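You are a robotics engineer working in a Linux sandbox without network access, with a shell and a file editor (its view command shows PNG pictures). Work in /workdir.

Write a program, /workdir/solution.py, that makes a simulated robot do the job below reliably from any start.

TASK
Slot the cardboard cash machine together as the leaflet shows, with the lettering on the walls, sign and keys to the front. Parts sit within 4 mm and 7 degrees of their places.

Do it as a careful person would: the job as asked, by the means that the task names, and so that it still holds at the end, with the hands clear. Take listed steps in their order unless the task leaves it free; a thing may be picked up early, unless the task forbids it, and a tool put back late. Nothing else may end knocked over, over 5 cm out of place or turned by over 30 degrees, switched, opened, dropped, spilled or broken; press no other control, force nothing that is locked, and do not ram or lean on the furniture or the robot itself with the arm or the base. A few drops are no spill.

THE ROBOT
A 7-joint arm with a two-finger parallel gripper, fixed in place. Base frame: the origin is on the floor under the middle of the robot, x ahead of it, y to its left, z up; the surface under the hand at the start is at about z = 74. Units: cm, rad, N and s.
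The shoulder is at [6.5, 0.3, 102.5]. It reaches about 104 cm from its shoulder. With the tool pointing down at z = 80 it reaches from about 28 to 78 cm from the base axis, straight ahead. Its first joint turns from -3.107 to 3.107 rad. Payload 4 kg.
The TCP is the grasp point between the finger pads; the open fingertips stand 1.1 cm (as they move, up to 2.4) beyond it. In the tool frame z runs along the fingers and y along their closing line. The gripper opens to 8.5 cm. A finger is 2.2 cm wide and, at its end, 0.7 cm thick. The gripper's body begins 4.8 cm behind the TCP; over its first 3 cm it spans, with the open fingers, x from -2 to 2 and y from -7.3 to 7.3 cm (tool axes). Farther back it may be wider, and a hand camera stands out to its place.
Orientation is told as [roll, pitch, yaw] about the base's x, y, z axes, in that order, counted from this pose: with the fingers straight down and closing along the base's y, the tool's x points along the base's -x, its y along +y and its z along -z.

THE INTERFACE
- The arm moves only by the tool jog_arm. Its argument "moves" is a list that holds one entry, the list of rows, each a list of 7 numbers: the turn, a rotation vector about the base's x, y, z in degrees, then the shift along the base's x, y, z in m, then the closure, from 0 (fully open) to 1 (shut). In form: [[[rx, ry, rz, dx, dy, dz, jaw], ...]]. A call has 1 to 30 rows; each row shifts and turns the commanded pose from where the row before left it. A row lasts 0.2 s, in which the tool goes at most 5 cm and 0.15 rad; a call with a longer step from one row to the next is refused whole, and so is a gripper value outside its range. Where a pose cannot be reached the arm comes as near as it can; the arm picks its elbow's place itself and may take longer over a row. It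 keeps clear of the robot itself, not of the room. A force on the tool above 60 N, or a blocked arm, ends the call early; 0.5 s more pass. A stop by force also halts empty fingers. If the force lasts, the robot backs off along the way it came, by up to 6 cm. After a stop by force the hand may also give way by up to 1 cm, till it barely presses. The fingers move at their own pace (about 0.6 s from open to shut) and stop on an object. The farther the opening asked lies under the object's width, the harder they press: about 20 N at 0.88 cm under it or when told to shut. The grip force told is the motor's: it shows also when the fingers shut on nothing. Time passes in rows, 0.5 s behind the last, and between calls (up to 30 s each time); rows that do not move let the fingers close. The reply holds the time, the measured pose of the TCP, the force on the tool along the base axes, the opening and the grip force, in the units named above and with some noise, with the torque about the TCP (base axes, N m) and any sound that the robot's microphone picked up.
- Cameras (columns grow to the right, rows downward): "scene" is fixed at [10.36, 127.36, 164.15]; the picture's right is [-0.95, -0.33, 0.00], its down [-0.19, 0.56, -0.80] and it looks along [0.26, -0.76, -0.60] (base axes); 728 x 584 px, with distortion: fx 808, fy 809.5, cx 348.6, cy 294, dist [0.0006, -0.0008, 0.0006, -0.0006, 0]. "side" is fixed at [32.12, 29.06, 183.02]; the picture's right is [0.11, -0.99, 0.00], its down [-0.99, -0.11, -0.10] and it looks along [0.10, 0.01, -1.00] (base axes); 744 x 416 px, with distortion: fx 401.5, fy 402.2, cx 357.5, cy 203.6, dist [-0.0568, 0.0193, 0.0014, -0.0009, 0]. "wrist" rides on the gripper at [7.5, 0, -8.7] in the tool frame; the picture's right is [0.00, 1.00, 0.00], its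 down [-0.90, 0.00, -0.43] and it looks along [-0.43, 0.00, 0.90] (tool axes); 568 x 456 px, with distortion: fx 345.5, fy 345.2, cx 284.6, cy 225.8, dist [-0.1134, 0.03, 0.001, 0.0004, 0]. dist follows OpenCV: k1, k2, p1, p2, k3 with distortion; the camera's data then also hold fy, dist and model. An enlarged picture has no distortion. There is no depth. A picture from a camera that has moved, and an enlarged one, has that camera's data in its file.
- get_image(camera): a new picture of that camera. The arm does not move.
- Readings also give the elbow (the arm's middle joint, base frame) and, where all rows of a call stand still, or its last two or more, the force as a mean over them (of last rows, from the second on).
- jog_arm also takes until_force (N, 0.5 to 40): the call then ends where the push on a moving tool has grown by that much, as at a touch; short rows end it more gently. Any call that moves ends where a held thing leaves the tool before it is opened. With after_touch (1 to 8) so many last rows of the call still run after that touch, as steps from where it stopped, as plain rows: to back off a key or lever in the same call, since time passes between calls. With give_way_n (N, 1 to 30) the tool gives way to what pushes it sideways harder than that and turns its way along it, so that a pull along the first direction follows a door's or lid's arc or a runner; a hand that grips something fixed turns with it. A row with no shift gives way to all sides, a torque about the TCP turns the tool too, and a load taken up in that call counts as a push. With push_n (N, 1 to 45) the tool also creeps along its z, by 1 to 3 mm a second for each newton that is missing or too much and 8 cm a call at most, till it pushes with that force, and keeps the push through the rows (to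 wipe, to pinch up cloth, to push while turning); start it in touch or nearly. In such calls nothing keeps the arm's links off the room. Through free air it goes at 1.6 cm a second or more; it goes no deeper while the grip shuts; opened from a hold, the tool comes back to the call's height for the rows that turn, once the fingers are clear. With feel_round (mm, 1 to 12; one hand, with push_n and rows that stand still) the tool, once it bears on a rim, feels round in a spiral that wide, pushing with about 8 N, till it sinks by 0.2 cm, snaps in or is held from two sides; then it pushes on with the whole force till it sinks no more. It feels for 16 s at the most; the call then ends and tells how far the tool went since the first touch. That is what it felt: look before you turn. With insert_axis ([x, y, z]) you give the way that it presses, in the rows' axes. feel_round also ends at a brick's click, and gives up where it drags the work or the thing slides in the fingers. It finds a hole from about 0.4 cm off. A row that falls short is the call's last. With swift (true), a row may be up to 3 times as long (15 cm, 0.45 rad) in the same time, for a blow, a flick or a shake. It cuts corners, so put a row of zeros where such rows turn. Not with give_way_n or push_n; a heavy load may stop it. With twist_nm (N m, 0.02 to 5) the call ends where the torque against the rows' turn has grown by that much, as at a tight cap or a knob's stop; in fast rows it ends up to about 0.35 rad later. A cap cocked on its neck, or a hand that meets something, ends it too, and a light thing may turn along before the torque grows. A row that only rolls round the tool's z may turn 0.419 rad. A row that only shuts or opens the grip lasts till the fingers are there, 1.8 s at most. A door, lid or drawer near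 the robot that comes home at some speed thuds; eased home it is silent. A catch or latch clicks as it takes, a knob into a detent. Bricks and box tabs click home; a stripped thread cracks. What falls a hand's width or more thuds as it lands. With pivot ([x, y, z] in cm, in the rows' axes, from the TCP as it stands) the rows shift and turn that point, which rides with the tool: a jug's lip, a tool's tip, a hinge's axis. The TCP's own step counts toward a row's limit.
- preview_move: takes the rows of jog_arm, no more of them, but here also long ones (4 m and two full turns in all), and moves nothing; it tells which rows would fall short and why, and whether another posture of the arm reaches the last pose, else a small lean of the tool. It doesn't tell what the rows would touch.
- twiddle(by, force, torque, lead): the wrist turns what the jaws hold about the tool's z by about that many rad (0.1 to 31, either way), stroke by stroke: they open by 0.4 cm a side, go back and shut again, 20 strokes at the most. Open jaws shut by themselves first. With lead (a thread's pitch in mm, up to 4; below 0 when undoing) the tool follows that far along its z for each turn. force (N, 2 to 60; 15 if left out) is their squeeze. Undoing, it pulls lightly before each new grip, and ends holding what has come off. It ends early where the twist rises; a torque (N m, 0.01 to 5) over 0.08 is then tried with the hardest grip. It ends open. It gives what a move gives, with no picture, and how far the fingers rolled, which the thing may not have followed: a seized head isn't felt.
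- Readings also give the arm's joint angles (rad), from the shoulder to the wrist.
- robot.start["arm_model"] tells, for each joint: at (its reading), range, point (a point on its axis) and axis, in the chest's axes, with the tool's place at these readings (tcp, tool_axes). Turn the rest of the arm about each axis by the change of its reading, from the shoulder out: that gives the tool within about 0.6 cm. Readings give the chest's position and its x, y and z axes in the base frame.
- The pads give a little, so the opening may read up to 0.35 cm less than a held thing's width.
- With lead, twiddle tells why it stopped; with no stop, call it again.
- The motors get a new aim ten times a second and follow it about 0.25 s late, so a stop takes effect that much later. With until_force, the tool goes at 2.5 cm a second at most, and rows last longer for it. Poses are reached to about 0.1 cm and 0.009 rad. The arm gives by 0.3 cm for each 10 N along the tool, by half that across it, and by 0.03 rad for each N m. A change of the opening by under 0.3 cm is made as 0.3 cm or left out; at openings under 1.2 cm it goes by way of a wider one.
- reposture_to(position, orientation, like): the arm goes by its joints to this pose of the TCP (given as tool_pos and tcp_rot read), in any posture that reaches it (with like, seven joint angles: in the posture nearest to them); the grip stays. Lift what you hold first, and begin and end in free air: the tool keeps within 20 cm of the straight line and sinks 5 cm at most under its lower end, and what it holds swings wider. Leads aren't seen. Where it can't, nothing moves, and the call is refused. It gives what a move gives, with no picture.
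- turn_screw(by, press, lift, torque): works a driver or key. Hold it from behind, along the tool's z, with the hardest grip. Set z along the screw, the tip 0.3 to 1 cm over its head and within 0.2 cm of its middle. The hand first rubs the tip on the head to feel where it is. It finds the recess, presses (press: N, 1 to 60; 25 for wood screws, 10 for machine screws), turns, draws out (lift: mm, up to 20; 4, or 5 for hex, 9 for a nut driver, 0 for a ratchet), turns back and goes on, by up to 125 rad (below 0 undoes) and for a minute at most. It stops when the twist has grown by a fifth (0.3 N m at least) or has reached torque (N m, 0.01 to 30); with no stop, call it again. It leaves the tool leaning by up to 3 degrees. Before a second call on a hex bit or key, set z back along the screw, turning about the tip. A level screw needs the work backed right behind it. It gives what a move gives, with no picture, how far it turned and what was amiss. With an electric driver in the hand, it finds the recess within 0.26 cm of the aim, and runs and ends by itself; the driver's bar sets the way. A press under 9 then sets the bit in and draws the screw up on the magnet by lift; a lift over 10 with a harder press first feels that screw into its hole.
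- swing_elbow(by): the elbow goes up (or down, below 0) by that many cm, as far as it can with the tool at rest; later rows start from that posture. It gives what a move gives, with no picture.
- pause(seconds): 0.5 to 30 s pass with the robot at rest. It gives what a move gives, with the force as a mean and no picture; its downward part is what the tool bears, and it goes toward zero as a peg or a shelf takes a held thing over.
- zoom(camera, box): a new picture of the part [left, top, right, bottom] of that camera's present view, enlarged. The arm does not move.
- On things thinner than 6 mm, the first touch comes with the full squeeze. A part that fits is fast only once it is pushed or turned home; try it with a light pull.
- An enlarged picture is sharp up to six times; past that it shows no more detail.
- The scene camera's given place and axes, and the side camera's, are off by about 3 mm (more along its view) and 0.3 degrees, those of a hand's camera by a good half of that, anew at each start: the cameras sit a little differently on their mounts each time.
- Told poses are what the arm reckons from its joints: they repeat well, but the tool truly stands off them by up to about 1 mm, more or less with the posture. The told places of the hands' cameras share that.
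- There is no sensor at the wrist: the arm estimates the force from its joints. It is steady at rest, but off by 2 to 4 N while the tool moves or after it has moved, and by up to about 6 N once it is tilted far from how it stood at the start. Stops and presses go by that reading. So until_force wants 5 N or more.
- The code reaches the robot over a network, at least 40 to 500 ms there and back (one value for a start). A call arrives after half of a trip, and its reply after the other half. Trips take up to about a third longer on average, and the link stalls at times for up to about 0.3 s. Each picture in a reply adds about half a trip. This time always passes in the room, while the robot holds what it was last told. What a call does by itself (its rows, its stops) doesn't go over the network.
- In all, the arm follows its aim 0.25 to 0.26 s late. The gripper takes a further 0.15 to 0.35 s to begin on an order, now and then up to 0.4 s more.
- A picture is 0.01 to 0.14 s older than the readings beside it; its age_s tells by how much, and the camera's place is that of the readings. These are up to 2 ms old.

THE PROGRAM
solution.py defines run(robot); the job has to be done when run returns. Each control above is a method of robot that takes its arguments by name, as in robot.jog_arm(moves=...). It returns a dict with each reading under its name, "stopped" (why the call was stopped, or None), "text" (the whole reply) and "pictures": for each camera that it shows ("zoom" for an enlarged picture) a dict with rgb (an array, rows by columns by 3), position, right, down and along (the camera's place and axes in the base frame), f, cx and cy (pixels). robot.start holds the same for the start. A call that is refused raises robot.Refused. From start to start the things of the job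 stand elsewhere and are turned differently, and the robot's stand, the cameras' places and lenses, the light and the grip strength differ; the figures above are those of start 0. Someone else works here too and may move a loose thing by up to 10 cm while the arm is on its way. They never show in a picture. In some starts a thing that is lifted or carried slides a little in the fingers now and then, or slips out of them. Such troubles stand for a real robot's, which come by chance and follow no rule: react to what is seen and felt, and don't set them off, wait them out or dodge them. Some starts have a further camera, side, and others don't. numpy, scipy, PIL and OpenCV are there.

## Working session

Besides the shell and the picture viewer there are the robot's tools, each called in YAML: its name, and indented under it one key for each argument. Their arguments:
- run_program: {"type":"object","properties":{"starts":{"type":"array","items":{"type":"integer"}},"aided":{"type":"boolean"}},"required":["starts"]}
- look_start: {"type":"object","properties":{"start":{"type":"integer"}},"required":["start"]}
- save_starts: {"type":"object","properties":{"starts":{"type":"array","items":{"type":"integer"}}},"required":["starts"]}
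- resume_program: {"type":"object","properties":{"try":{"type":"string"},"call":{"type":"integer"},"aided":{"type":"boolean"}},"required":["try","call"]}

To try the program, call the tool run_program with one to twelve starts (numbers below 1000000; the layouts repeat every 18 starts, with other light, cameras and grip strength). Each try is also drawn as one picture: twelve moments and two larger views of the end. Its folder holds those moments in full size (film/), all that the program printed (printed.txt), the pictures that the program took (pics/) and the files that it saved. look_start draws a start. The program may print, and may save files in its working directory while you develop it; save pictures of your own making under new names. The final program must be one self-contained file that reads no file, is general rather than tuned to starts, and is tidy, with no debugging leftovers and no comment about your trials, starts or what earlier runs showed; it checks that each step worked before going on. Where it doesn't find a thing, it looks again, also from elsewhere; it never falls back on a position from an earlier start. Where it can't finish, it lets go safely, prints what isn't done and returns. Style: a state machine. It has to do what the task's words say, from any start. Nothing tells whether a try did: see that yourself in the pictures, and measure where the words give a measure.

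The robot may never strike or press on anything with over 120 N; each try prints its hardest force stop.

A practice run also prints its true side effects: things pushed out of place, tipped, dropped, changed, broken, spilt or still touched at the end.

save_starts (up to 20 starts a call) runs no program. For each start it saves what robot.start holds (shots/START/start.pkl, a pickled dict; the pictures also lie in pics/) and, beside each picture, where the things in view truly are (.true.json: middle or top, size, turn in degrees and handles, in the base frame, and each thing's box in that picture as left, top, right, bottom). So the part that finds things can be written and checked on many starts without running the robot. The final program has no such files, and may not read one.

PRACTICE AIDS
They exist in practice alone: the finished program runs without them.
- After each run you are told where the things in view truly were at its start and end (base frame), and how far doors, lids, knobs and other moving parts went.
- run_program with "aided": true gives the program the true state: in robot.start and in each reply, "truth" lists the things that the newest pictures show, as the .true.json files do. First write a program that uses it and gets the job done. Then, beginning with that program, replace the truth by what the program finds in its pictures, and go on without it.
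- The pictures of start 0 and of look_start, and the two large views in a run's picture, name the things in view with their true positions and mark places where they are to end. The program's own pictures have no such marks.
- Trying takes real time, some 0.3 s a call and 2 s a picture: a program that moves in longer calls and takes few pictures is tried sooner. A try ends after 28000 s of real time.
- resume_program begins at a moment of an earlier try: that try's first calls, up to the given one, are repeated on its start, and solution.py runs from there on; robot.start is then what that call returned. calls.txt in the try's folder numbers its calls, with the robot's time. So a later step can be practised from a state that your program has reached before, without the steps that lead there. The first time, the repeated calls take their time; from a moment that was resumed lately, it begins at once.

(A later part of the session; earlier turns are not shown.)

```bash
cd /workdir; cat src/e_qgrasp.py src/f_find.py
```

```text
# ----------------------------------------------------------------------------
# Choosing how to hold a part
# ----------------------------------------------------------------------------

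STEEPEST = 66
HOVER = 1.2


@lru_cache(None)
def holds(part):
    """Tool poses in the part's frame that pinch it, with their widths and how poorly each one holds."""
    tools, widths, costs = [], [], []
    weight = part.shape.skin[0][:, 0].mean(0)
    for prism, at in part.pinches:
        width = prism.hi - prism.lo
        uv = grid(prism.low + 0.04, prism.high, 0.12, 0)[:, :2]
        uv = uv[prism.encloses(uv)]
        middle = (prism.axes @ apply(inv(at), weight))[:2]
        for angle in np.radians(np.arange(0, 360, 7.5)):
            ahead, aside = np.array([np.cos(angle), np.sin(angle)]), np.array([-np.sin(angle), np.cos(angle)])
            s, t = uv @ ahead, uv @ aside
            z = np.r_[ahead, 0] @ prism.axes
            for offset in (t.min() + t.max()) / 2 + np.arange(-12, 13) * np.clip(np.ptp(t) / 8, 0.4, 0.9):
                strip = np.abs(t - offset) < 1.05
                for depth in (0.6, 0.8, 1.05, 1.4, 1.8, 2.3, 2.8) if strip.any() else ():
                    reach = s[strip].min() + depth
                    patch = uv[strip & (s < reach - 0.1)]
                    if len(patch) < 14 or reach > s[strip].max() + 0.6:
                        continue
                    centre = patch.mean(0)
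                    cost = 0.5 / norm(patch.std(0)) + 0.1 * norm(centre - middle) \
                        + 0.8 * abs(centre @ aside - offset) + 0.3 * max(0, reach - centre @ ahead - 1.3)
                    tcp = np.r_[ahead * (reach - tip(width)) + aside * offset, 0] @ prism.axes
                    for y in (prism.axes[2], -prism.axes[2]):
                        tools.append(at @ pose(tcp, np.c_[np.cross(y, z), y, z]))
                        widths.append(width)
                        costs.append(cost)
    return np.array(tools), np.array(widths), np.array(costs)


class Grasp:
    """tool: the tool's pose in the part's frame. taken, goal: the part's poses when gripped and when let go.

    way: the part's offsets from the goal as it goes in. opening, release: the openings before and after.
    """

    def __init__(self, tool, width, taken, goal, way, opening, release, cost):
        self.tool, self.width, self.taken, self.goal, self.way = tool, width, taken, goal, way
        self.opening, self.release, self.cost = opening, release, cost


def along(way, height):
    """The offset at a height of a way that leads down."""
    return np.r_[[np.interp(height, way[::-1, 2], way[::-1, i]) for i in (0, 1)], height]


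def strain(chain, tools):
    """How awkward each tool pose is for the arm: infinite where it cannot be taken."""
    lean = np.degrees(np.arccos((-tools[:, 2, 2]).clip(-1, 1)))
    reach, bend, roll = chain.stretch(tools)
    cost = 0.004 * lean + 0.12 * (reach - 69.5).clip(0) + 0.08 * (30 - reach).clip(0) \
        + 2 * (bend - 1.8).clip(0) + 0.8 * (np.abs(roll) - 2.3).clip(0)
    return np.where((lean < STEEPEST) & (reach > NEAREST) & (reach < FARTHEST) & (bend < 1.98), cost, np.inf)


def room(obstacles, opening, poses):
    """The least gap, up to 0.5 cm, that the hand leaves at any of the poses."""
    shape, least = hand(round(min(opening, OPEN), 1)), 0.5
    for T in poses:
        least = min(least, obstacles.gap(shape, T, 0.5)) if least > 0.1 else least
    return least


def best_opening(obstacles, tool, width, gaps):
    """The most room that the open hand can have on its way in to a pose, and the opening for it."""
    way = [tool @ pose((0, 0, -back)) for back in (0, 1.5, 3.5)]
    most, opening = max((round(room(obstacles, w, way), 2), -w) for w in np.clip(width + 2 * np.array(gaps), 1.3, OPEN))
    return most, -opening


def choose_grasp(chain, part, here, taken, goals, way, bodies):
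    """The best grasp that takes the part from here along a way into one of the goals, or None."""
    tools, widths, costs = holds(part)
    tips = np.array([np.c_[np.full_like(widths, x), s * (widths / 2 + y), tip(widths) - z, np.ones_like(widths)]
                     for x, y, z in ((0.75, 0.2, 0), (-0.75, 0.2, 0), (1.1, 0.6, 0.4), (-1.1, 0.6, 0.4))
                     for s in (-1, 1)])
    tips = np.einsum('nij,knj->nki', tools[:, :3], tips)
    others, at_pick, at_taken, *at_goals = (Obstacles([*bodies, *[(part.shape, T)] * (T is not None)])
                                            for T in (None, here, taken, *goals))

    def priced(T, obstacles, lift, costs):
        costs = costs + (strain(chain, T @ tools) + strain(chain, shifted(T @ tools, lift))) / 2
        usable = np.flatnonzero(np.isfinite(costs))
        if len(usable):
            costs[usable[obstacles.gaps(apply(T, tips[usable]), 0.2).min(1) < 0.12]] = np.inf
        return costs

    @lru_cache(None)
    def picking(i):
        if room(at_taken, widths[i] + 0.3, [taken @ tools[i]]) < 0.12:
            return 0, OPEN
        return best_opening(at_pick, taken @ tools[i], widths[i], (0.3, 0.5, 0.75, 1.1))

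    def placing(g, i):
        tool = goals[g] @ tools[i]
        held = room(others, widths[i], [shifted(tool, along(way, z)) for z in np.arange(0, way[0, 2] + 1, 2.0)])
        if held < 0.12:
            return 0, OPEN
        most, opening = best_opening(at_goals[g], tool, widths[i], (0.3, 0.55))
        return min(most, held), opening

    def hidden(g, i):
        hover = shifted(goals[g], way[0] + HOVER * Z)
        points, eye = apply(hover, thinned(part.shape.edges[:, 0], 30)), apply(hover @ tools[i], EYE)
        return np.any([shape.blocks(T, points, eye) for shape, T in bodies], 0).mean()

    costs = priced(taken, at_taken, 2.5 * Z, costs)
    table = np.array([priced(T, at, way[0] + HOVER * Z, costs + 0.3 * (1 + (T @ tools)[:, 2, 2]))
                      for T, at in zip(goals, at_goals)])
    best = None
    for flat in np.argsort(table, axis=None)[:min(np.isfinite(table).sum(), 1500)]:
        g, i = np.unravel_index(flat, table.shape)
        if best and table[g, i] > best.cost - 0.05:
            break
        first, opening = picking(i)
        last, release = placing(g, i) if first >= 0.12 else (0, OPEN)
        cost = table[g, i] + 1.5 * sum(max(0, min(0.45, (OPEN - widths[i]) / 2) - r) for r in (first, last))
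        cost += 2 * hidden(g, i) if last >= 0.12 else np.inf
        if cost < (best.cost if best else np.inf):
            best = Grasp(tools[i], widths[i], taken, goals[g], way, opening, release, cost)
    return best


def tipped(chain, part, here):
    """The pose of a standing panel when it leans a little toward the robot, as its rails allow."""
    normal = part.shape.prisms[0].axes[2]
    toward = normal * np.sign(normal @ apply(inv(here), chain.shoulder))
    foot = pose((0, 0, part.shape.low[2] + 0.4))
    return here @ foot @ pose(R=turn(np.cross(Z, toward), 2.5)) @ inv(foot)


# ----------------------------------------------------------------------------
# Finding things
# ----------------------------------------------------------------------------

def racked():
    """The kit as it is laid out on its mat, in its own frame."""
    return [(BASE, np.eye(4)), (CUTTING_MAT, np.eye(4)), *((p.shape, p.rack) for p in PARTS if p.rack is not None)]


def find_kit(view):
    """The kit's rough pose, from the blue mat with the brown base on it."""
    xs, ys = np.arange(-70.0, 130), np.arange(-130.0, 130)
    ground = np.stack([*np.meshgrid(xs, ys), np.full((len(ys), len(xs)), SURFACE + 1.5)], -1)
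    pixels = view.project(ground)
    rgb = view.sample(pixels) + 8
    blue = np.log(rgb[..., 2] / rgb[..., 0])
    shown = view.shows(pixels)
    blue = (shown & (blue > np.mean(np.percentile(blue[shown], (80, 99.3))))).astype(np.float32)
    around = np.stack([*np.meshgrid(np.arange(-50.0, 51), np.arange(-50.0, 51)), np.zeros((101, 101))], -1)
    guesses = []
    for heading in range(0, 360, 3):
        p = around @ turn(Z, heading)

        def inside(shape, margin):
            return ((p > shape.low - margin) & (p < shape.high + margin))[..., :2].all(-1)

        template = 3.0 * inside(CUTTING_MAT, 0) - 2.0 * inside(CUTTING_MAT, 8) - 4.0 * inside(BASE, 0)
        _, score, _, (i, j) = cv2.minMaxLoc(cv2.matchTemplate(blue, template.astype(np.float32), cv2.TM_CCORR))
        guesses.append((-score, xs[i + 50], ys[j + 50], heading))
    kit, fits = Group(racked()), []
    for _, x, y, heading in sorted(guesses)[:4]:
        guess = pose((x, y, SURFACE - TABLE), turn(Z, heading))
        rough = Fit(kit, guess, spread((1.5, 1.5, 0.2), (0.1, 0.1, 3)), [view], most=700)
        fits.append(Fit(kit, rough.T, spread(0.3, (0.2, 0.2, 0.4)), [view], most=700))
    return max(fits, key=lambda fit: fit.support)


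# Ranges of log(red / green), log(blue / green) and log(brightness), counted from the mat's colour.
COLOURS = {
    'red': ((0.52, 9), (-0.55, 0.25), (-1.3, 9)),
    'yellow': ((0.15, 0.55), (-9, -0.72), (-0.8, 9)),
    'green': ((-0.4, 0.14), (-9, -0.75), (-0.3, 9)),
    'mint': ((-0.05, 0.17), (-0.65, -0.3), (-0.9, 9)),
    'blue': ((-9, -0.1), (-0.1, 0.4), (0.0, 9)),
    'purple': ((0.25, 0.9), (0.1, 9), (-1.2, 9)),
    'orange': ((0.45, 1.1), (-1.1, -0.45), (-0.9, 9)),
    'card': ((0.22, 0.62), (-0.85, -0.36), (-1.3, 9)),
    'white': ((0.06, 0.33), (-0.38, -0.12), (-0.5, 9)),
    'metal': ((0.08, 0.42), (-0.42, -0.04), (-9, 9)),
}


class Tints:
    """How well each pixel of a view goes with each colour, from -1 to 1."""

    def __init__(self, view, kit, bodies):
        self.view = view
        logs = np.log(view.rgb + 8)
        tone = np.stack([logs[..., 0] - logs[..., 1], logs[..., 2] - logs[..., 1], logs.max(2)], -1)
        ground = apply(kit, grid(CUTTING_MAT.low, CUTTING_MAT.high, 1.0, MAT))
        pixels = view.project(ground)[view.sees(ground, bodies)]
        mat = view.sample(pixels[None], tone)[0] if len(pixels) else np.zeros((0, 3))
        mat = mat[mat[:, 1] - mat[:, 0] > 0.15]
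        self.tone = tone - (np.median(mat, 0) if len(mat) > 10 else (-0.14, 0.17, 4.8))
        self.per_cm = view.f[0] / norm(view.onto(view.size / 2, kit[2, 3] + MAT) - view.eye)
        self.maps = {}

    def of(self, colour):
        if colour not in self.maps:
            fits = np.full(self.tone.shape[:2], 0.0)
            if colour in COLOURS:
                low, high = np.array(COLOURS[colour]).T
                fits = (np.minimum(self.tone - low, high - self.tone).min(2) / 0.04).clip(-1, 1)
            if colour == 'white':
                fits = np.minimum(fits, self.standing_out())
            self.maps[colour] = fits.astype(np.float32)
        return self.maps[colour]

    def standing_out(self):
        """How much brighter each pixel is than any long stretch of the picture that it lies in."""
        light = self.tone[..., 2].astype(np.float32)
        small = cv2.resize(light, None, fx=4 / self.per_cm, fy=4 / self.per_cm, interpolation=cv2.INTER_AREA)
        ground = np.full_like(small, -9)
        for a in np.radians(np.arange(0, 180, 15)):
            dx, dy = round(14 * np.cos(a)), round(14 * np.sin(a))
            line = cv2.line(np.zeros((29, 29), np.uint8), (14 - dx, 14 - dy), (14 + dx, 14 + dy), 1)
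            ground = np.maximum(ground, cv2.morphologyEx(small, cv2.MORPH_OPEN, line))
        return ((light - cv2.resize(ground, light.shape[::-1]) - 0.05) / 0.08).clip(-0.1, 1)

    def match(self, shape, poses):
        """For each pose: the share of the shape's skin that shows its colour, less the share that does not."""
        rows, colours = shape.skin
        chosen = thinned(np.flatnonzero(colours != 'any'), 220)
        (points, normals), colours = rows[chosen].transpose(1, 0, 2), colours[chosen]
        R, p = poses[:, :3, :3], poses[:, :3, 3]
        facing = (np.einsum('nij,ni->nj', R, unit(self.view.eye - p)) @ normals.T).clip(0)
        pixels = self.view.project(points @ R.transpose(0, 2, 1) + p[:, None])
        facing *= self.view.shows(pixels) * np.where(np.isin(colours, ('green', 'blue')), 3, 1)
        return sum((self.view.sample(pixels[:, colours == c], self.of(c)) * facing[:, colours == c]).sum(1)
                   for c in set(colours)) * 4 / len(points)


def grid(low, high, spacing, z):
    x, y = np.meshgrid(*(np.arange(low[i], high[i], spacing) for i in (0, 1)))
    return np.c_[x.ravel(), y.ravel(), np.full(x.size, z)]


ATTITUDES = [np.eye(3), turn(Y, 90), turn(X, 90), turn(Y, -90), turn(X, -90), turn(X, 180)]


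def ground_under(points):
    over = [((points > shape.low) & (points < shape.high))[..., :2].all(-1) for shape in (BASE, CUTTING_MAT)]
    return np.select(over, (0.0, MAT), TABLE)


def resting(shape, poses):
    """The poses, in the kit's frame, raised or lowered till the shape touches the base, the mat or the table."""
    points = thinned(shape.edges[:, 0], 240) @ poses[:, :3, :3].transpose(0, 2, 1) + poses[:, None, :3, 3]
    poses = poses.copy()
    poses[:, 2, 3] += (ground_under(points) - points[..., 2]).max(1)
    return poses


def spots(colour, height, tints, kit, bodies):
    """Free places at a height of the kit's frame that show a colour in the views, the likeliest first."""
    points = apply(kit, grid(CUTTING_MAT.low - 14, CUTTING_MAT.high + 14, 0.5, height))
    total, seen = np.zeros(len(points)), np.zeros(len(points))
    for t in tints:
        fits = t.of(colour).clip(0)
        peak = cv2.GaussianBlur(fits, (0, 0), 0.6 * t.per_cm) - cv2.blur(fits, (int(14 * t.per_cm),) * 2)
        pixels = t.view.project(points)
        shown = t.view.shows(pixels)
        total[shown] += peak[tuple(pixels[shown].astype(int).T[::-1])]
        seen += shown
    worth = total / (seen + 0.7)
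    points = points[np.argsort(-worth)[:np.sum(worth > 0.06)]]
    for shape, T in bodies:
        if shape not in (ROOM, CUTTING_MAT):
            points = points[shape.gaps(T, points) > 0.5]
    found = []
    while len(points) and len(found) < 3:
        found.append(apply(inv(kit), points[0]))
        points = points[norm(points - points[0], axis=1) > 3]
    return found


def guesses(shape, attitude, spot, tints, kit):
    """Resting poses that best cover the shape's colours, with the origin of its attitude near a spot."""
    rng = np.random.default_rng(0)

    def scattered(poses, copies, shift, lean, twist):
        poses = np.repeat(poses, copies, 0)
        turns = rng.normal(size=(len(poses), 3)) * np.radians([lean, lean, twist])
        poses[:, :3, :3] = Rotation.from_rotvec(turns).as_matrix() @ poses[:, :3, :3]
        poses[:, :2, 3] += rng.normal(size=(len(poses), 2)) * shift
        return poses

    found = []
    for heading in range(0, 360, 60):
        poses = (pose(spot, turn(Z, heading)) @ attitude)[None]
        for copies, shift, lean, twist in ((200, 0.9, 3, 20), (15, 0.45, 6, 10), (15, 0.2, 4, 5)):
            poses = resting(shape, np.vstack([poses, scattered(poses, copies, shift, lean, twist)]))
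            score = sum(t.match(shape, kit @ poses).clip(0) for t in tints)
            poses = poses[np.argsort(-score)[:8]]
        found.append((score.max(), kit @ poses[0]))
    found.sort(key=lambda f: -f[0])
    return [T for score, T in found[:3] if score > 0.7 * found[0][0]]


def likeness(shape, fit, tints):
    """How well a fitted shape agrees with the views, in its edges and in its colours: about 1 at best."""
    matches = sorted(t.match(shape, fit.T[None])[0] for t in tints)
    return fit.support * np.interp(np.mean(matches[-2:]), (-0.3, 0.15, 1.5), (0, 0.9, 1.2))


def search(part, tints, kit, bodies):
    """The pose of a part that lies anywhere on or near the mat, or None. Upright is tried first."""
    shape, views, obstacles = part.shape, [t.view for t in tints], Obstacles(bodies)
    rows, colours = shape.skin
    colour = next(c for c in COLOURS if c in colours)
    best, worth = None, 0.55
    for R in ATTITUDES:
        patch = rows[colours == colour, 0] @ R.T
        attitude = pose(-np.r_[patch[:, :2].mean(0), 0], R)
        height = MAT + np.percentile(patch[:, 2], 70) - (shape.corners @ R.T)[:, 2].min()
        for spot in spots(colour, height, tints, kit, bodies):
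            for T in guesses(shape, attitude, spot, tints, kit):
                rough = Fit(shape, T, spread(0.25, 6), views, bodies, 120)
                fit = Fit(shape, rough.T, spread(0.1, 3), views, bodies, 120)
                like = likeness(shape, fit, tints)
                if like > worth and obstacles.gap(shape, fit.T, 0.1) > -0.4:
                    best, worth = fit.T, like
            if worth > 0.82:
                return best
        worth += 0.05 * (best is not None and R is ATTITUDES[0])
    return best
```

```bash
cd /workdir; cat src/g_job.py src/z_run.py
```

```text
# ----------------------------------------------------------------------------
# What is known of the work
# ----------------------------------------------------------------------------

class Bench:
    """The kit's pose, and each part's pose in the kit's frame, kept up to date by looking."""

    def __init__(self, arm, eyes):
        self.arm, self.eyes = arm, eyes
        self.kit = None
        self.at = {p: p.rack for p in PARTS if p.rack is not None}
        self.fitted, self.lost = [], {}

    def bodies(self, *without, kit=None):
        """Everything that is known to stand on the table, with its pose."""
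        kit = self.kit if kit is None else kit
        return [(shape, kit) for shape in (ROOM, CUTTING_MAT, FIXTURES, BASE)] \
            + [(p.shape, kit @ T) for p, T in self.at.items() if p not in without]

    def loose(self):
        return [p for p, T in self.at.items() if p not in self.fitted and not in_rack(p, T)]

    def lose(self, part):
        self.lost[part] = self.at.pop(part)

    def set_scene_camera(self, views):
        fit = Fit(Group(racked()), self.kit, spread(0.4, 0.3, pivot=apply(inv(self.kit), views[0].eye)),
                  views, most=500)
        self.eyes.mounts['scene'] = inv(views[0].told) @ self.kit @ inv(fit.T) @ views[0].T

    def find(self, parts, views):
        """Search the views for parts whose poses are not known, first where they last were."""
        tints = [Tints(view, self.kit, self.bodies()) for view in views]
        for part in parts:
            T = self.sight(part, self.lost[part], tints) if part in self.lost else None
            if T is None:
                T = search(part, tints, self.kit, self.bodies())
            if T is not None:
                self.at[part] = levelled(part.shape, inv(self.kit) @ T)
                self.lost.pop(part, None)

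    def check_loose(self, view, without):
        """Forget the loose parts that the view shows to be gone from their places."""
        tints = Tints(view, self.kit, self.bodies())
        for part in self.loose():
            T, others = self.kit @ self.at[part], self.bodies(part)
            points = apply(T, thinned(part.shape.edges[:, 0], 60))
            if part is not without and view.sees(points, others).mean() > 0.8:
                fit = Fit(part.shape, T, spread(0.15, 2), [view], others, 120)
                if likeness(part.shape, fit, [tints]) < 0.45:
                    self.lose(part)

    def sight(self, part, at, tints):
        """The pose of a part that was last seen at a pose of the kit's frame, or None if it is not there."""
        shape, T, views = part.shape, self.kit @ at, [t.view for t in tints]
        if in_rack(part, at):
            lean = (4 if shape is CARD else 0.6) * np.abs(np.cross(Z, shape.prisms[0].axes[2]))
            bases = [spread((0.18, 0.18, 0.06), lean + (0.3, 0.3, 0.7), pivot=shape.low[2] * Z)]
        else:
            level = np.abs(at[2, :3]).max() > 0.9999
            bases = [spread((s, s, 0.06 if level else 0.15), (0.2, 0.2, 8 * s) if level else 8 * s, at[:3, :3].T)
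                     for s in (0.4, 0.15)]
        for basis in bases:
            fit = Fit.best(shape, T, basis, views, self.bodies(part))
            T = fit.T
        return T if (likeness(shape, fit, tints) if part.rack is None else fit.support - 0.1) > 0.5 else None

    def close_up(self, part, T):
        """Views of a part near its place, and the pose of the kit that they show there."""
        point = part.place[:3, 3] + part.shape.low[2] * Z
        points = np.vstack([apply(T, part.shape.corners),
                            apply(self.kit, point + 4 * np.vstack([X, -X, Y, -Y]) + part.ways[0][0])])
        wrist, scene = (self.eyes.look(name, points) for name in ('wrist', 'scene'))
        firm = [p for p in self.fitted if p.rack is not None and p.shape not in (ROLLER, CARD)]
        frame = Group([(BASE, np.eye(4)), *((p.shape, p.place) for p in firm)])
        others = [(p.shape, self.kit @ at) for p, at in self.at.items() if p not in (*firm, part)]
        others.append((part.shape, T))
        fit = Fit(frame, self.kit, spread((0.15, 0.15, 0.08), (0.08, 0.08, 0.15), pivot=point), [wrist], others, 500)
        kit = fit.T if fit.support > 0.5 else self.kit
        aside = Fit(frame, kit, spread(0.2, 0.1, pivot=point), [scene], others, 500)
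        scene.T = kit @ inv(aside.T) @ scene.T
        if max(fit.support, aside.support) < 0.5:
            raise Setback('the machine is not where it was')
        return [wrist, scene] if aside.support > 0.6 and aside.count > 60 else [wrist], kit

    def in_hand(self, part, T, views, kit):
        """The fit of a held part that was at the pose T. The pads set a thin part square, but not a wide one."""
        tool, bodies = inv(T) @ self.arm.tool, self.bodies(kit=kit)[3:]
        axes, middle = tool[:3, :3], apply(tool, (0, 0, tip(self.arm.width) - 0.8))

        def fitted(guess, shift, degrees):
            twist = 0.6 * degrees if self.arm.width > 1 else 0.15
            basis = spread((shift, 0.025, shift), (twist, degrees, twist), axes, middle)
            return Fit.best(part.shape, guess, basis, views, bodies)

        best = fitted(T, 0.08, 0.8)
        for shift, degrees in ((0.35, 4), (1.0, 12)):
            slid = fitted(fitted(T, shift, degrees).T, 0.08, 0.8)
            best = slid if slid.merit > best.merit + 0.03 else best
            if best.support > 0.8:
                break
        return best

    def seat(self, part, T, views, kit):
        """The kit's pose as it would be if the parts that take this one sat just in their places."""
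        hosts = [p for p in self.fitted if p.name in part.hosts]
        if not hosts:
            return kit
        fit = Fit(Group((p.shape, p.place) for p in hosts), kit,
                  spread((0.05, 0.07, 0.03), (0.05, 0.05, 0.2), pivot=part.place[:3, 3]), views,
                  [*self.bodies(part, *hosts, kit=kit)[3:], (part.shape, T)], 400)
        return fit.T if fit.support > 0.5 else kit


def in_rack(part, T):
    return part.rack is not None and np.less(apart(part.rack, T), (1.5, 12)).all()


def levelled(shape, T):
    """The pose made exact, if the shape lies nearly flat on what is under it."""
    k = np.abs(T[2, :3]).argmax()
    up = T[:3, k] * np.sign(T[2, k])
    flat = T @ np.eye(4)
    flat[:3, :3] = Rotation.align_vectors([Z], [up])[0].as_matrix() @ T[:3, :3]
    flat = resting(shape, flat[None])[0]
    return flat if up[2] > np.cos(np.radians(7)) and abs(flat[2, 3] - T[2, 3]) < 0.3 else T


def misplaced(part, T):
    """How far a pose in the kit's frame is from the part's place, as a share of what is allowed."""
    shift, _ = apart(part.place, T)
    axis = {ROLL: 2, ROLLER: 1}.get(part.shape)
    angle = min(apart(part.place @ twin, T)[1] for twin in part.twins) if axis is None \
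        else np.degrees(np.arccos(min(1, abs(T[axis, axis]))))
    return max(shift / 0.4, angle / 7)


class Hunt:
    """The odds of where a seat truly lies, counted from where it was seen."""

    def __init__(self, play):
        self.play, self.places = np.array(play), grid((-0.39, -0.39), (0.4, 0.4), 0.03, 0)
        r = norm(self.places, axis=1)
        self.odds = np.exp(-0.5 * (r / 0.06) ** 2) + 0.04 * np.exp(-0.5 * (r / 0.18) ** 2)
        self.misses = 0

    def chances(self, aims):
        """For each aim and each place of the seat, the chance that the part goes in."""
        return expit((self.play - np.abs(aims[:, None] - self.places)[..., :2]) / 0.025).prod(2)

    def aim(self):
        return self.places[(self.chances(self.places) @ self.odds).argmax()]

    def missed(self, at):
        self.odds *= 1 - 0.9 * self.chances(at[None])[0]
        self.misses += 1


# ----------------------------------------------------------------------------
# The job, as a state machine: each state does one step and names the next
# ----------------------------------------------------------------------------

PATIENCE = 10
SLIDING = np.array([1, 0, 1, 0, 1, 0])


class Job:
    def __init__(self, robot):
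        self.robot, self.arm = robot, Arm(robot)
        self.eyes, self.pilot = Eyes(robot, self.arm), Pilot(self.arm)
        self.bench = Bench(self.arm, self.eyes)
        self.part = self.grasp = self.held = self.goal = self.hunt = None
        self.staging, self.setbacks, self.looks = False, 0, 0

    def run(self, state):
        while state:
            try:
                state = state()
            except (Setback, self.robot.Refused) as trouble:
                print(f'{self.part.name if self.part else "survey"}: {trouble}')
                self.setbacks += 1
                state = None if state == self.finish else self.recover if self.setbacks < PATIENCE else self.finish

    # Moving

    def vantage(self, point, distance, heading=180):
        """A pose for looking at a point of the kit."""
        kit = self.bench.kit
        ahead = np.degrees(np.arctan2(kit[1, 0], kit[0, 0]))
        return self.pilot.vantage(apply(kit, point), distance, ahead + heading, self.eyes.on_hand)

    def holding(self):
        return self.held is not None and self.arm.squeeze > 2 and self.arm.width > 0.12

    def check_hold(self):
        if not self.holding():
            raise Setback('it has slipped out of the fingers')

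    def fly(self, goal, opening=OPEN, then=()):
        if self.held is None:
            self.arm.set_jaw(opening)
            movers = [(hand(round(opening, 1)), np.eye(4))]
        else:
            movers = [(hand(self.grasp.width), np.eye(4)), (self.part.shape, self.held)]
        if not self.pilot.fly(goal, Obstacles(self.bench.bodies()), movers, then):
            raise Setback('the arm was stopped on its way')

    def backed_off(self, tool, T):
        """The tool's pose drawn back until its fingers are clear of the part at the pose T."""
        part = Obstacles([(self.part.shape, T)])
        poses = [tool @ pose((0, 0, -back)) for back in np.arange(1.0, 10, 0.5)]
        return next((P for P in poses if room(part, 0, [P]) >= 0.5), poses[-1]) @ pose((0, 0, -1.2))

    def way_out(self):
        """The direction in which the held part left where it was."""
        up = self.grasp.taken[:3, 2]
        return up if up[2] > 0.975 else Z

    def foot(self):
        """The middle of the held part's underside when it is at its goal, in its own frame."""
        low = apply(pose(R=self.goal[:3, :3]), self.part.shape.corners)[:, 2].min()
        return self.goal[:3, :3].T @ (low * Z)

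    def offset(self):
        """Where the held part's foot is, counted from its goal."""
        return apply(self.arm.tool @ self.held, self.foot()) - apply(self.goal, self.foot())

    def steer(self, offsets, square=False, **options):
        """Take the held part's foot through offsets from its goal. square: also turn the part as it is to sit."""
        R = (self.goal if square else self.arm.tool @ self.held)[:3, :3]
        origin = apply(self.goal, self.foot()) - R @ self.foot()
        free = self.arm.move(*(pose(origin + d, R) @ inv(self.held) for d in offsets), **options)
        self.check_hold()
        return free

    # Finding the work

    def survey(self):
        """Find the kit, and learn how the cameras truly sit."""
        bench, eyes = self.bench, self.eyes
        scene = eyes.look('scene') if self.setbacks else eyes.lenses['scene']
        fit = find_kit(scene)
        if fit.support < 0.6:
            raise Setback('the kit is not to be seen')
        bench.kit = pose(np.r_[fit.T[:2, 3], SURFACE - TABLE], turn(Z, np.degrees(unstep(fit.T)[5])))
        if self.arm.joints[1] < -0.3 or abs(self.arm.joints[2]) > 0.9:
            self.arm.reposture(self.vantage((-8, -15, 0), 40))
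        sightings, pads = [], []
        for heading in (-90, 90, 180):
            self.fly(self.vantage((0, 0, 0), 27, heading))
            view = eyes.look('wrist', apply(bench.kit, BASE.corners))
            sightings.append((view, Fit(BASE, bench.kit, spread(0.6, 0.7), [view], most=500)))
        for prism in PADS.prisms:
            view = eyes.look('wrist', apply(self.arm.tool, Shape(prism).corners))
            view.hand = []
            basis = spread(0.3, 0.3, pivot=eyes.on_hand[:3, 3])
            pads.append((view, Fit(PADS, self.arm.tool, basis, [view]), self.arm.tool))
        if min(fit.support for _, fit in sightings) < 0.6:
            raise Setback('the base is not clearly seen')
        bench.kit, eyes.mounts['wrist'] = calibrate(sightings, bench.kit, pads)
        bench.set_scene_camera([scene])
        return self.choose

    def choose(self):
        """Take up the next part of the leaflet."""
        left = [p for p in PARTS if p not in self.bench.fitted]
        if not left:
            return self.finish
        if left[0] is not self.part:
            self.part, self.setbacks = left[0], 0
        return self.plan if all(p in self.bench.at for p in left) else self.scan

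    def scan(self):
        """Look for the missing parts: round where they last were, then along the table, ever further afield."""
        bench, views = self.bench, []
        rows = [(T[0, 3], T[1, 3] + np.array([-7, 7]), 33) for T in bench.lost.values()]
        rows += [(-18, np.linspace(8, -42, 5), 31), *((x, np.linspace(-48, 42, 6), 44) for x in (-4, -26))]
        for x, stops, distance in rows:
            missing = [p for p in PARTS if p not in bench.at]
            if not missing:
                break
            here = apply(inv(bench.kit), self.arm.tool[:3, 3])[1]
            for i, y in enumerate(stops if abs(here - stops[0]) < abs(here - stops[-1]) else stops[::-1]):
                self.fly(self.vantage((x, y, MAT), distance))
                views.append(self.eyes.look('wrist'))
                if i in (0, len(stops) - 1):
                    far = stops[np.argsort(-abs(stops - y))[[0, len(stops) // 2]]]
                    views.append(self.eyes.look('scene', apply(bench.kit, [(x + u, v + w, 0) for u in (-9, 9)
                                                                           for v in far for w in (-5, 5)])))
            bench.find(missing, views)
        if self.part not in bench.at:
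            raise Setback('it is nowhere to be seen')
        return self.plan

    # Taking a part

    def plan(self):
        """Choose a grasp that serves at the part's place too; failing that, one to set it down anew."""
        part, bench, chain = self.part, self.bench, self.arm.chain
        here, bodies = bench.kit @ bench.at[part], bench.bodies(part)
        places = [bench.kit @ part.place @ twin for twin in part.twins]
        takes = [here] + [tipped(chain, part, here)] * (in_rack(part, bench.at[part]) and part.shape in (SIDE, BACK))
        best, least = None, np.inf
        for extra, (way, taken) in enumerate((w, t) for w in part.ways for t in takes):
            grasp = choose_grasp(chain, part, here, taken, places, way @ bench.kit[:3, :3].T, bodies)
            if grasp and grasp.cost + 0.3 * extra < least:
                best, least = grasp, grasp.cost + 0.3 * extra
            if least < 1.6:
                break
        self.staging, self.grasp = best is None, best or self.regrasp(here, places, bodies)
        return self.approach

    def regrasp(self, here, places, bodies):
        """A grasp that sets the part down on a free spot from which it can be fitted."""
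        part, kit, chain = self.part, self.bench.kit, self.arm.chain
        spots = grid(CUTTING_MAT.low + 4, CUTTING_MAT.high - 4, 1.0, MAT + 1)
        spot = spots[Obstacles(bodies[2:]).gaps(apply(kit, spots), 12.0).argmax()]
        lying = min(ATTITUDES, key=lambda R: norm(R[2] - here[2, :3]))
        for R in (np.eye(3), lying):
            for heading in range(0, 360, 45):
                stage = kit @ resting(part.shape, pose(spot, turn(Z, heading) @ R)[None])[0]
                if choose_grasp(chain, part, stage, stage, places, part.ways[0] @ kit[:3, :3].T, bodies):
                    grasp = choose_grasp(chain, part, here, here, [stage], np.array([0.5 * Z, 0 * Z]), bodies)
                    if grasp:
                        return grasp
        raise Setback('there is no way to take hold of it')

    def approach(self):
        """Bring the open hand before the part, and see that all is as it was."""
        part, bench, grasp = self.part, self.bench, self.grasp
        here, tool = bench.kit @ bench.at[part], grasp.taken @ grasp.tool
        before = self.backed_off(tool, here)
        self.fly(self.arm.chain.within_reach(before, NEAREST - 0.5, FARTHEST + 0.2), grasp.opening,
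                 [tool, shifted(tool, 2.5 * Z)])
        view = self.eyes.look('wrist', apply(here, 1.15 * part.shape.corners))
        seen = bench.sight(part, bench.at[part], [Tints(view, bench.kit, bench.bodies(part))])
        loose = [p for p in bench.loose() if p is not part]
        if loose:
            corners = np.vstack([apply(bench.kit @ bench.at[p], 1.3 * p.shape.corners) for p in loose])
            bench.check_loose(self.eyes.look('scene', corners), part)
        if seen is None:
            bench.lose(part)
        gone = [p.name for p in (part, *loose) if p not in bench.at]
        if gone:
            raise Setback(f'the {gone[0]} is not where it was')
        shift, angle = apart(here, seen)
        if shift > 0.6 or angle > 6:
            bench.at[part] = inv(bench.kit) @ seen
            raise Setback('it has been shifted')
        grasp.taken = seen @ inv(here) @ grasp.taken
        return self.grip

    def grip(self):
        """Go in with care, close the fingers, and check what is between them."""
        arm, grasp = self.arm, self.grasp
        tool = grasp.taken @ grasp.tool
        back = -apply(inv(tool), arm.tool[:3, 3])[2]
        arm.move(tool @ pose((0, 0, 0.4 - back)))
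        for goal in (tool @ pose((0, 0, -0.5)), tool):
            arm.move(goal, stride=0.45, until_force=7)
            if apart(arm.tool, goal)[0] > 0.35:
                raise Setback('the hand met something on its way in')
        if not arm.pinch(grasp.width):
            arm.grip(grasp.opening)
            raise Setback('the fingers did not close on it as they should')
        grasp.tool = grasp.tool @ step(unstep(inv(tool) @ arm.tool) * SLIDING)
        self.held, self.goal, self.hunt, self.looks = inv(grasp.tool), grasp.goal, Hunt(self.part.play), 0
        del self.bench.at[self.part]
        arm.move(shifted(arm.tool, 1.8 * self.way_out()), stride=0.9)
        self.check_hold()
        return self.carry

    def carry(self):
        """Bring the part above its goal."""
        tool = self.goal @ inv(self.held)
        hover = self.grasp.way[0] + HOVER * Z - self.part.shy * self.bench.kit[:3, 0] * (not self.staging)
        self.fly(shifted(tool, hover), then=[shifted(tool, d) for d in self.grasp.way])
        self.check_hold()
        return self.insert if self.staging else self.align

    # Fitting it

    def align(self):
        """See how the part sits in the fingers and where its seat is."""
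        part, bench, arm = self.part, self.bench, self.arm
        self.looks += 1
        if self.looks > 7:
            raise Setback('it does not go in')
        slide = unstep(self.held @ self.grasp.tool) * (SLIDING if self.grasp.width < 1 else 1)
        T = arm.tool @ step(slide) @ inv(self.grasp.tool)
        views, kit = bench.close_up(part, T)
        fit = bench.in_hand(part, T, views, kit)
        if fit.support < 0.5:
            raise Setback('it is not in the fingers as it was taken')
        self.held = inv(arm.tool) @ fit.T
        seat = bench.seat(part, fit.T, views, kit)
        self.goal = pose(apply(seat, part.place[:3, 3]), (seat @ inv(bench.kit) @ self.grasp.goal)[:3, :3])
        if part.shape in (ROLL, ROLLER):
            axis = 2 if part.shape is ROLL else 1
            lean = Rotation.align_vectors([self.goal[:3, axis]], [fit.T[:3, axis]])[0].as_matrix()
            self.goal[:3, :3] = lean @ fit.T[:3, :3]
        shift, angle = apart(T, fit.T)
        if shift < 0.6 and angle < 4:
            return self.insert
        self.hunt = Hunt(part.play)
        self.steer([np.r_[self.offset()[:2], max(self.offset()[2], self.grasp.way[0, 2] + HOVER)]], True, stride=1)
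        return self.align

    def line_up(self, aim):
        """Set the part square, just above the beginning of its way."""
        target = self.grasp.way[0] + aim + 0.45 * Z
        for i in range(3):
            askew = apart(self.arm.tool @ self.held, self.goal)[1] > (0.35, 0.6, 1.0)[i]
            if askew or norm((self.offset() - target)[:2]) > 0.15 or i == 0:
                self.steer([target + 0.35 * Z, target], askew, stride=0.6)

    def press(self, aim, force, first=()):
        """Lower the part along its way until it bears on something. Tells how high above its goal it is."""
        way, offsets = self.grasp.way, list(first)
        while True:
            z = (offsets or [self.offset()])[-1][2]
            while z > -0.3 and len(offsets) < 20:
                z -= 0.3 if 0.9 < z < way[0, 2] - 0.6 else 0.15
                offsets.append(along(way, z) + aim)
            free = self.steer(offsets, until_force=force)
            if not free or z <= -0.3 or self.offset()[2] > z + 0.3:
                return self.offset()[2]
            offsets = []

    def insert(self):
        """Lower the part. Where it catches, lift it a little and try where the seat is then likeliest."""
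        way, axes, first = self.grasp.way, self.bench.kit[:3, :3], []
        entry, aim = way[0, 2], axes @ self.hunt.aim()
        self.line_up(aim)
        for _ in range(3):
            height, before = self.press(aim, 6, first), np.inf
            while min(0.2, entry / 2) < height < before - 0.15 and abs(height - entry) > min(0.25, entry / 2):
                height, before = self.press((self.offset() - along(way, height)) * (1, 1, 0), 9), height
            if height < min(0.25, entry / 2):
                return self.release
            self.hunt.missed(axes.T @ (self.offset() - along(way, height)))
            aim = axes @ self.hunt.aim()
            first = [self.offset() + 0.3 * Z, along(way, height + 0.4) + aim]
        if self.staging:
            return self.release
        self.withdraw()
        return self.align

    def withdraw(self):
        """Lift the held part back along its way, until it is clear of its seat."""
        way, now = self.grasp.way, self.offset()
        aside = now - along(way, now[2])
        self.steer([point + aside for point in (*way[::-1], way[0] + 0.8 * Z) if point[2] > now[2]] or [now], stride=0.8)

    def release(self):
        """Let go of the part and draw the hand back."""
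        arm, T = self.arm, self.arm.tool @ self.held
        arm.grip(self.grasp.release)
        self.held = None
        self.bench.at[self.part] = inv(self.bench.kit) @ T
        arm.move(self.backed_off(arm.tool, T), stride=1.5)
        return self.plan if self.staging else self.verify

    def verify(self):
        """See that the part sits in its place."""
        part, bench = self.part, self.bench
        views, kit = bench.close_up(part, bench.kit @ bench.at[part])
        fit = Fit.best(part.shape, kit @ bench.at[part], spread(0.15, 1.5), views, bench.bodies(part, kit=kit)[3:])
        if fit.support < 0.45:
            bench.lose(part)
            raise Setback('it is not where it was let go')
        bench.at[part] = inv(kit) @ fit.T
        if misplaced(part, bench.at[part]) > 0.8:
            raise Setback('it does not sit in its place')
        bench.fitted.append(part)
        return self.choose

    # Setbacks, and the end

    def recover(self):
        """After a setback: free the hand, and take the part up afresh."""
        arm = self.arm
        if self.part is None:
            return self.survey
        if self.holding():
            return self.set_down if self.staging else self.put_back
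        self.held = None
        arm.set_jaw(min(OPEN, arm.width + 0.6))
        arm.move(arm.tool, arm.tool @ pose((0, 0, -4)), stride=1.5)
        return self.choose

    def put_back(self):
        """Take the held part back to where it came from."""
        grasp = self.grasp
        if norm(self.offset()[:2]) < 3:
            self.withdraw()
        self.goal, self.hunt, self.staging = grasp.taken, Hunt((0.1, 0.1)), True
        grasp.way, grasp.release = np.outer((1, 0), self.way_out()), grasp.opening
        return self.carry

    def set_down(self):
        """Lower the held part until it bears on something."""
        self.arm.move(shifted(self.arm.tool, (SURFACE - self.arm.tool[2, 3]) * Z), stride=0.4, until_force=6)
        return self.release

    def finish(self):
        """Leave the hand empty and clear of the work."""
        if self.holding():
            self.set_down()()
        self.held = None
        if self.bench.kit is not None:
            self.fly(self.vantage((0, 0, 8), 38))


def run(robot):
    job = Job(robot)
    job.run(job.survey)
    left = [part.name for part in PARTS if part not in job.bench.fitted]
    print('Not fitted: ' + ', '.join(left) if left else 'The cash machine is together.')
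```

```bash
cd /workdir; cat hooks.py build.py replay.py brief.py seg.sh; ls runs
```

```text
import pickle,time,io,base64,zlib,traceback,builtins
np.set_printoptions(precision=2,suppress=True,linewidth=200,floatmode='fixed')
def show(T):
    d=unstep(T); return np.r_[d[:3],np.degrees(d[3:])]
LOG=dict(calls=0,views=[],fits=[],label='',t0=time.time(),states=[],sim=0,brief=[])
_f=open('dev.txt','w',buffering=1)
def log(*a): builtins.print(*a,file=_f)
def print(*a): builtins.print(*a); log('!!',*a)
JOB=[None]
def hook(robot):
    def wrap(name):
        f=getattr(robot,name)
        def g(**k):
            t=time.time(); LOG['calls']+=name!='preview_move' or COUNT_PREVIEW
            try: r=f(**k)
            except robot.Refused as e: log('   REFUSED',name,e); raise
            if 'tool_pos' in r:
                LOG['sim']=r['t']; j=JOB[0]; off=''
                if j is not None and j.held is not None and j.goal is not None:
                    j.arm.note(r); off=f"off {j.bench.kit[:3,:3].T@j.offset()} rot {np.degrees(j.bench.kit[:3,:3].T@Rotation.from_matrix((j.arm.tool@j.held@inv(j.goal))[:3,:3]).as_rotvec())}"
                log(f"   {LOG['calls']} {name[:3]}",len(k['moves'][0]) if 'moves' in k else '',*[f'{x[:2]}={k[x]}' for x in k if x not in('moves','position','orientation','like')],'t',r['t'],off or r['tool_pos'],'F',r['contact_force'],'w',r['gripper_width'],r['grip_force'],*(('q',np.round(r['joint angles'],1).tolist()) if len(k.get('moves',[[0]*9])[0])>8 and 'until_force' not in k else ()),f'{time.time()-t:.0f}s',(r['stopped'] or '')[:48],*[f'{x}:{r[x]}' for x in r if x not in KEYS0 and not x.startswith('stopped')])
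            elif name=='preview_move' and 'fall' in r['text']: log('   preview',len(k['moves'][0]),r['text'][:300])
            return r
        setattr(robot,name,g)
    for n in ('jog_arm','reposture_to','preview_move','zoom','get_image','swing_elbow','pause'): wrap(n)
COUNT_PREVIEW=True
KEYS0={'stopped','text','t','tool_pos','tcp_rot','contact_force','torque','gripper_width','grip_force','joint angles','elbow','chest position','chest axes','pictures',"joints allow a turn about the tool's z of",'mean force','hardest press of base, trunk or arm so far','stops so far'}
_look=Eyes.look
def look(self,name,points=None):
    v=_look(self,name,points); v.call=LOG['calls']
    LOG['views'].append(dict(call=v.call,name=name,T=v.T,tool=self.arm.tool,width=self.arm.width,joints=self.arm.joints,label=LOG['label'])); return v
Eyes.look=look
SHAPES={id(v):k for k,v in list(globals().items()) if isinstance(v,Shape)}
_fit=Fit.__init__
def fit(self,shape,guess,basis,views,*a,**k):
    _fit(self,shape,guess,basis,views,*a,**k)
    if 'seed' not in k: tell(self,shape,guess,basis,views)
_best=Fit.best
def best(*a):
    f=_best(*a); tell(f,*a[:4]); return f
Fit.best=best
def tell(self,shape,guess,basis,views):
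    n=SHAPES.get(id(shape),'group'); calls=[getattr(v,'call',0) for v in views]
    if not LOG.get('quiet'):
        log('     fit',n,calls,show(inv(guess)@self.T),f'{self.support:.2f}/{self.merit:.2f}',self.count,'sd',norm(self.doubt[:3],axis=1))
        LOG['fits'].append(dict(name=n,guess=guess,basis=basis,T=self.T,calls=calls,viewT=[v.T for v in views],label=LOG['label'],support=self.support,matches=[(getattr(m[0],'call',0),m[0].project(apply(self.T,m[1])).astype(np.float32),m[4].astype(np.float32)) for m in self.matches]))
Fit.__init__=fit
def quiet(name,tell=None):
    f=globals()[name]
    def g(*a,**k):
        LOG['quiet']=True; t=time.time()
        try: r=f(*a,**k)
        finally: LOG['quiet']=False
        if tell: log('    ',name,tell(r,*a),f'{time.time()-t:.0f}s')
        return r
    globals()[name]=g
quiet('find_kit'); quiet('search',lambda r,p,t,kit,b:(p.name,None if r is None else show(inv(kit)@r)))
quiet('choose_grasp',lambda g,*a:g and f"c{g.cost:.2f} w{g.width} o{g.opening:.1f} r{g.release:.1f} tcp{g.tool[:3,3]} z{g.tool[:3,2]} cam{g.tool[:3,0]}")
_like=likeness
def likeness(shape,fit,tints):
    r=_like(shape,fit,tints)
    if not LOG.get('quiet'): log(f'     like {r:.2f}')
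    return r
class P(pickle.Pickler):
    def persistent_id(self,o):
        if isinstance(o,Part): return ('part',o.name)
        if o is JOB[0].robot: return ('robot',0)
        if isinstance(o,np.ndarray):
            if o.size>20000: return ('none',0)
            for p in PARTS:
                if o is p.rack: return ('rack',p.name)
        if isinstance(o,type) and globals().get(o.__name__) is o and o.__name__ in('Job','Arm','Eyes','Pilot','Bench','Chain','View','Grasp','Hunt'): return ('class',o.__name__)
def snapshot(j):
    b=io.BytesIO(); P(b,protocol=2).dump(j); return zlib.compress(b.getvalue())
def restore(data,robot):
    PART={p.name:p for p in PARTS}
    class U(pickle.Unpickler):
        def persistent_load(self,i): return {'part':lambda:PART[i[1]],'robot':lambda:robot,'none':lambda:None,'rack':lambda:PART[i[1]].rack,'class':lambda:globals()[i[1]]}[i[0]]()
    return U(io.BytesIO(zlib.decompress(data))).load()
class Halt(BaseException): pass
def trace(name):
    f=getattr(Job,name)
    def g(self):
        JOB[0]=self; LOG['label']=f'{self.part.name if self.part else ""}:{name}'
        if name=='choose' and len(self.bench.fitted)>=LOG.get('upto',99): raise Halt
        if time.time()-LOG['t0']>LOG.get('limit',1e9): raise Halt
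        log(f"== {LOG['label']} call {LOG['calls']} real {time.time()-LOG['t0']:.0f}")
        try: LOG['states'].append((LOG['calls'],LOG['label'],snapshot(self)))
        except Exception as e: log('snapshot failed',e)
        if name=='choose': dump()
        if name=='finish' and self.part not in self.bench.fitted and not self.holding():
            log('!! SKIP'); self.bench.fitted.append(self.part); self.bench.at.setdefault(self.part,pose((0,0,-30))); self.held=None; LOG['skips']=LOG.get('skips',0)+1
            if LOG['skips']<3: return self.choose
        r=f(self)
        if name=='verify': log('     seated',self.part.name,show(inv(self.part.place)@self.bench.at[self.part]))
        return r
    setattr(Job,name,g)
for n in [n for n in 'survey choose scan plan approach grip carry align align_again insert release verify recover finish set_down put_back inspect'.split() if hasattr(Job,n)]: trace(n)
def dump(**k): pickle.dump({**LOG,**k},open('log.pkl','wb'))
def run(robot):
    hook(robot); LOG.update(OPTIONS)
    if 'state' in OPTIONS:
        j=restore(base64.b64decode(OPTIONS['state']),robot); state=getattr(j,OPTIONS['at']); LOG['calls']=OPTIONS['call']; LOG['state']=None
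    else: j=Job(robot); state=j.survey
    JOB[0]=j
    try: j.run(state)
    except Halt: pass
    except Exception: print(traceback.format_exc()[-900:])
    finally: dump(kit=j.bench.kit,mounts=j.eyes.mounts)
    builtins.print('fitted',len(j.bench.fitted),'sim',LOG['sim'],'real',round(time.time()-LOG['t0']))
PATIENCE=OPTIONS.get('patience',3)
import glob,sys,pickle,base64
# build.py            -> final;  build.py dev [upto=N] [limit=S] [from=RUN:label[:nth]]
src=''.join(open(f).read() for f in sorted(glob.glob('/workdir/src/[a-y]_*.py')))
if sys.argv[1:2]==['dev']:
    o={}
    for a in sys.argv[2:]:
        k,v=a.split('=')
        if k=='from':
            run,label,*n=v.split('/'); L=pickle.load(open(glob.glob(f'/workdir/runs/{run}')[0]+'/log.pkl','rb'))
            call,label,data=[s for s in L['states'] if s[1]==label][int(n[0]) if n else 0]
            o.update(state=base64.b64encode(data).decode(),at=label.split(':')[1],call=call); print('resume',run,'call',call)
        elif k=='tail': o['tail']=v
        else: o[k]=int(v)
    src+='\n\nOPTIONS='+repr(o)+'\n'+open('/workdir/hooks.py').read()+(open(o['tail']).read() if 'tail' in o else '')
else: src+=open('/workdir/src/z_run.py').read()
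open('/workdir/solution.py','w').write(src)
compile(src,'solution.py','exec'); print(len(src.splitlines()),'lines')
from dev import *
import io,zlib,sys
def restore(data):
    class U(pickle.Unpickler):
        def persistent_load(self,i): return {'part':lambda:PART[i[1]],'robot':lambda:None,'none':lambda:None,'rack':lambda:PART[i[1]].rack,'class':lambda:globals()[i[1]]}[i[0]]()
    return U(io.BytesIO(zlib.decompress(data))).load()
def moments(run,state,parts=None,first=False):
    """job at the beginning of each such state, with eyes that give the recorded views"""
    d='runs/'+run; L=pickle.load(open(d+'/log.pkl','rb'))
    files=sorted(f for f in glob.glob(d+'/pics/*.png') if not os.path.basename(f).startswith('000'))
    S=L['states']; done=set()
    for k,(call,label,data) in enumerate(S):
        name,st=label.split(':')
        if st!=state or (parts and not any(p in name for p in parts)) or (first and label in done): continue
        done.add(label)
        end=S[k+1][0] if k+1<len(S) else 1e9
        ms=[(f,m) for f,m in zip(files,L['views']) if call<m['call']<=end]
        if not ms: continue
        j=restore(data); j.views=[]; j.call=call; j.run_name=run
        for f,m in ms:
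            v=View(picture(f)); v.T=m['T'].copy(); v.name=m['name']; v.call=m['call']; v.file=f
            v.hand=[(hand(round(m['width'],1),m['name']!='wrist'),m['tool'])]+(j.arm.chain.limbs(m['joints']) if m['name']!='wrist' else [])
            j.views.append(v)
        m=ms[0][1]; j.arm.tool,j.arm.width,j.arm.joints=m['tool'],m['width'],m['joints']
        j.eyes.look=lambda name,points=None,j=j: next(v for v in j.views if v.name==name)
        j.old=[f for f in L['fits'] if f['calls'] and call<f['calls'][0]<=end]
        yield j
def fmt(a): return '['+' '.join(f'{x:5.2f}' for x in a)+']'
import sys,re,glob
# one line per part: presses (contact offsets), looks, time, seated
for d in sorted(sum((glob.glob('runs/'+a) for a in sys.argv[1:]),[])):
    print('###',d); part=None; row=''; t0=0; st=''
    for l in open(d+'/dev.txt'):
        m=re.match(r'== (.*):(\w+) call (\d+) real (\d+)',l)
        if m:
            st=m[2]
            if st=='plan' and m[1]!=part:
                if part: print(f'{part[:11]:11} @{c0} {int(m[4])-t0}s',row[:330])
                part=m[1]; row=''; t0=int(m[4]); c0=m[3]
            if st=='align': row+=' L'
            tl=int(m[4])
        elif l.startswith('!!'): row+=' !'+l.split(':')[-1].strip()[:26]+'!'
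        elif 'seated' in l: row+=' S'+re.sub(r'\s+',' ',l[l.index('['):].strip().replace('0.','.'))
        elif st=='insert' and ' un=' in l:
            o=re.search(r'off \[(.*?)\]',l)[1].split(); row+=' ('+','.join(str(round(float(x)*100)) for x in o)+')'
        if 'heard' in l: row+=' H:'+l.split('heard:')[1].strip()
    print(f'{part[:11]:11} @{c0} {tl-t0}s',row[:330])
#!/bin/bash
# seg.sh RUN 'from regex' 'to regex' [maxlines]
sed -n "/== $2/,/== $3/p" runs/$1/dev.txt | grep -v -e 'like' -e 'fit KEYS \[[0-9]*\] .* 120 sd' | sed 's/stopped in row.*/STOP/; s/ sd \[.*//; s/ q \[.*//; s/ real [0-9]*//; s/  */ /g' | cut -c1-140 | head -${4:-60}
002_start0
003_start0
004_start0
005_start0
006_start0
007_start0
008_start0
009_start0
010_start0
011_start0
011_start1
011_start10
011_start11
011_start12
011_start13
011_start14
011_start16
011_start17
011_start3
011_start7
011_start8
012_start0
012_start5
013_start0
013_start5
014_start0
014_start3
014_start5
014_start9
015_start1
015_start10
015_start14
015_start8
```

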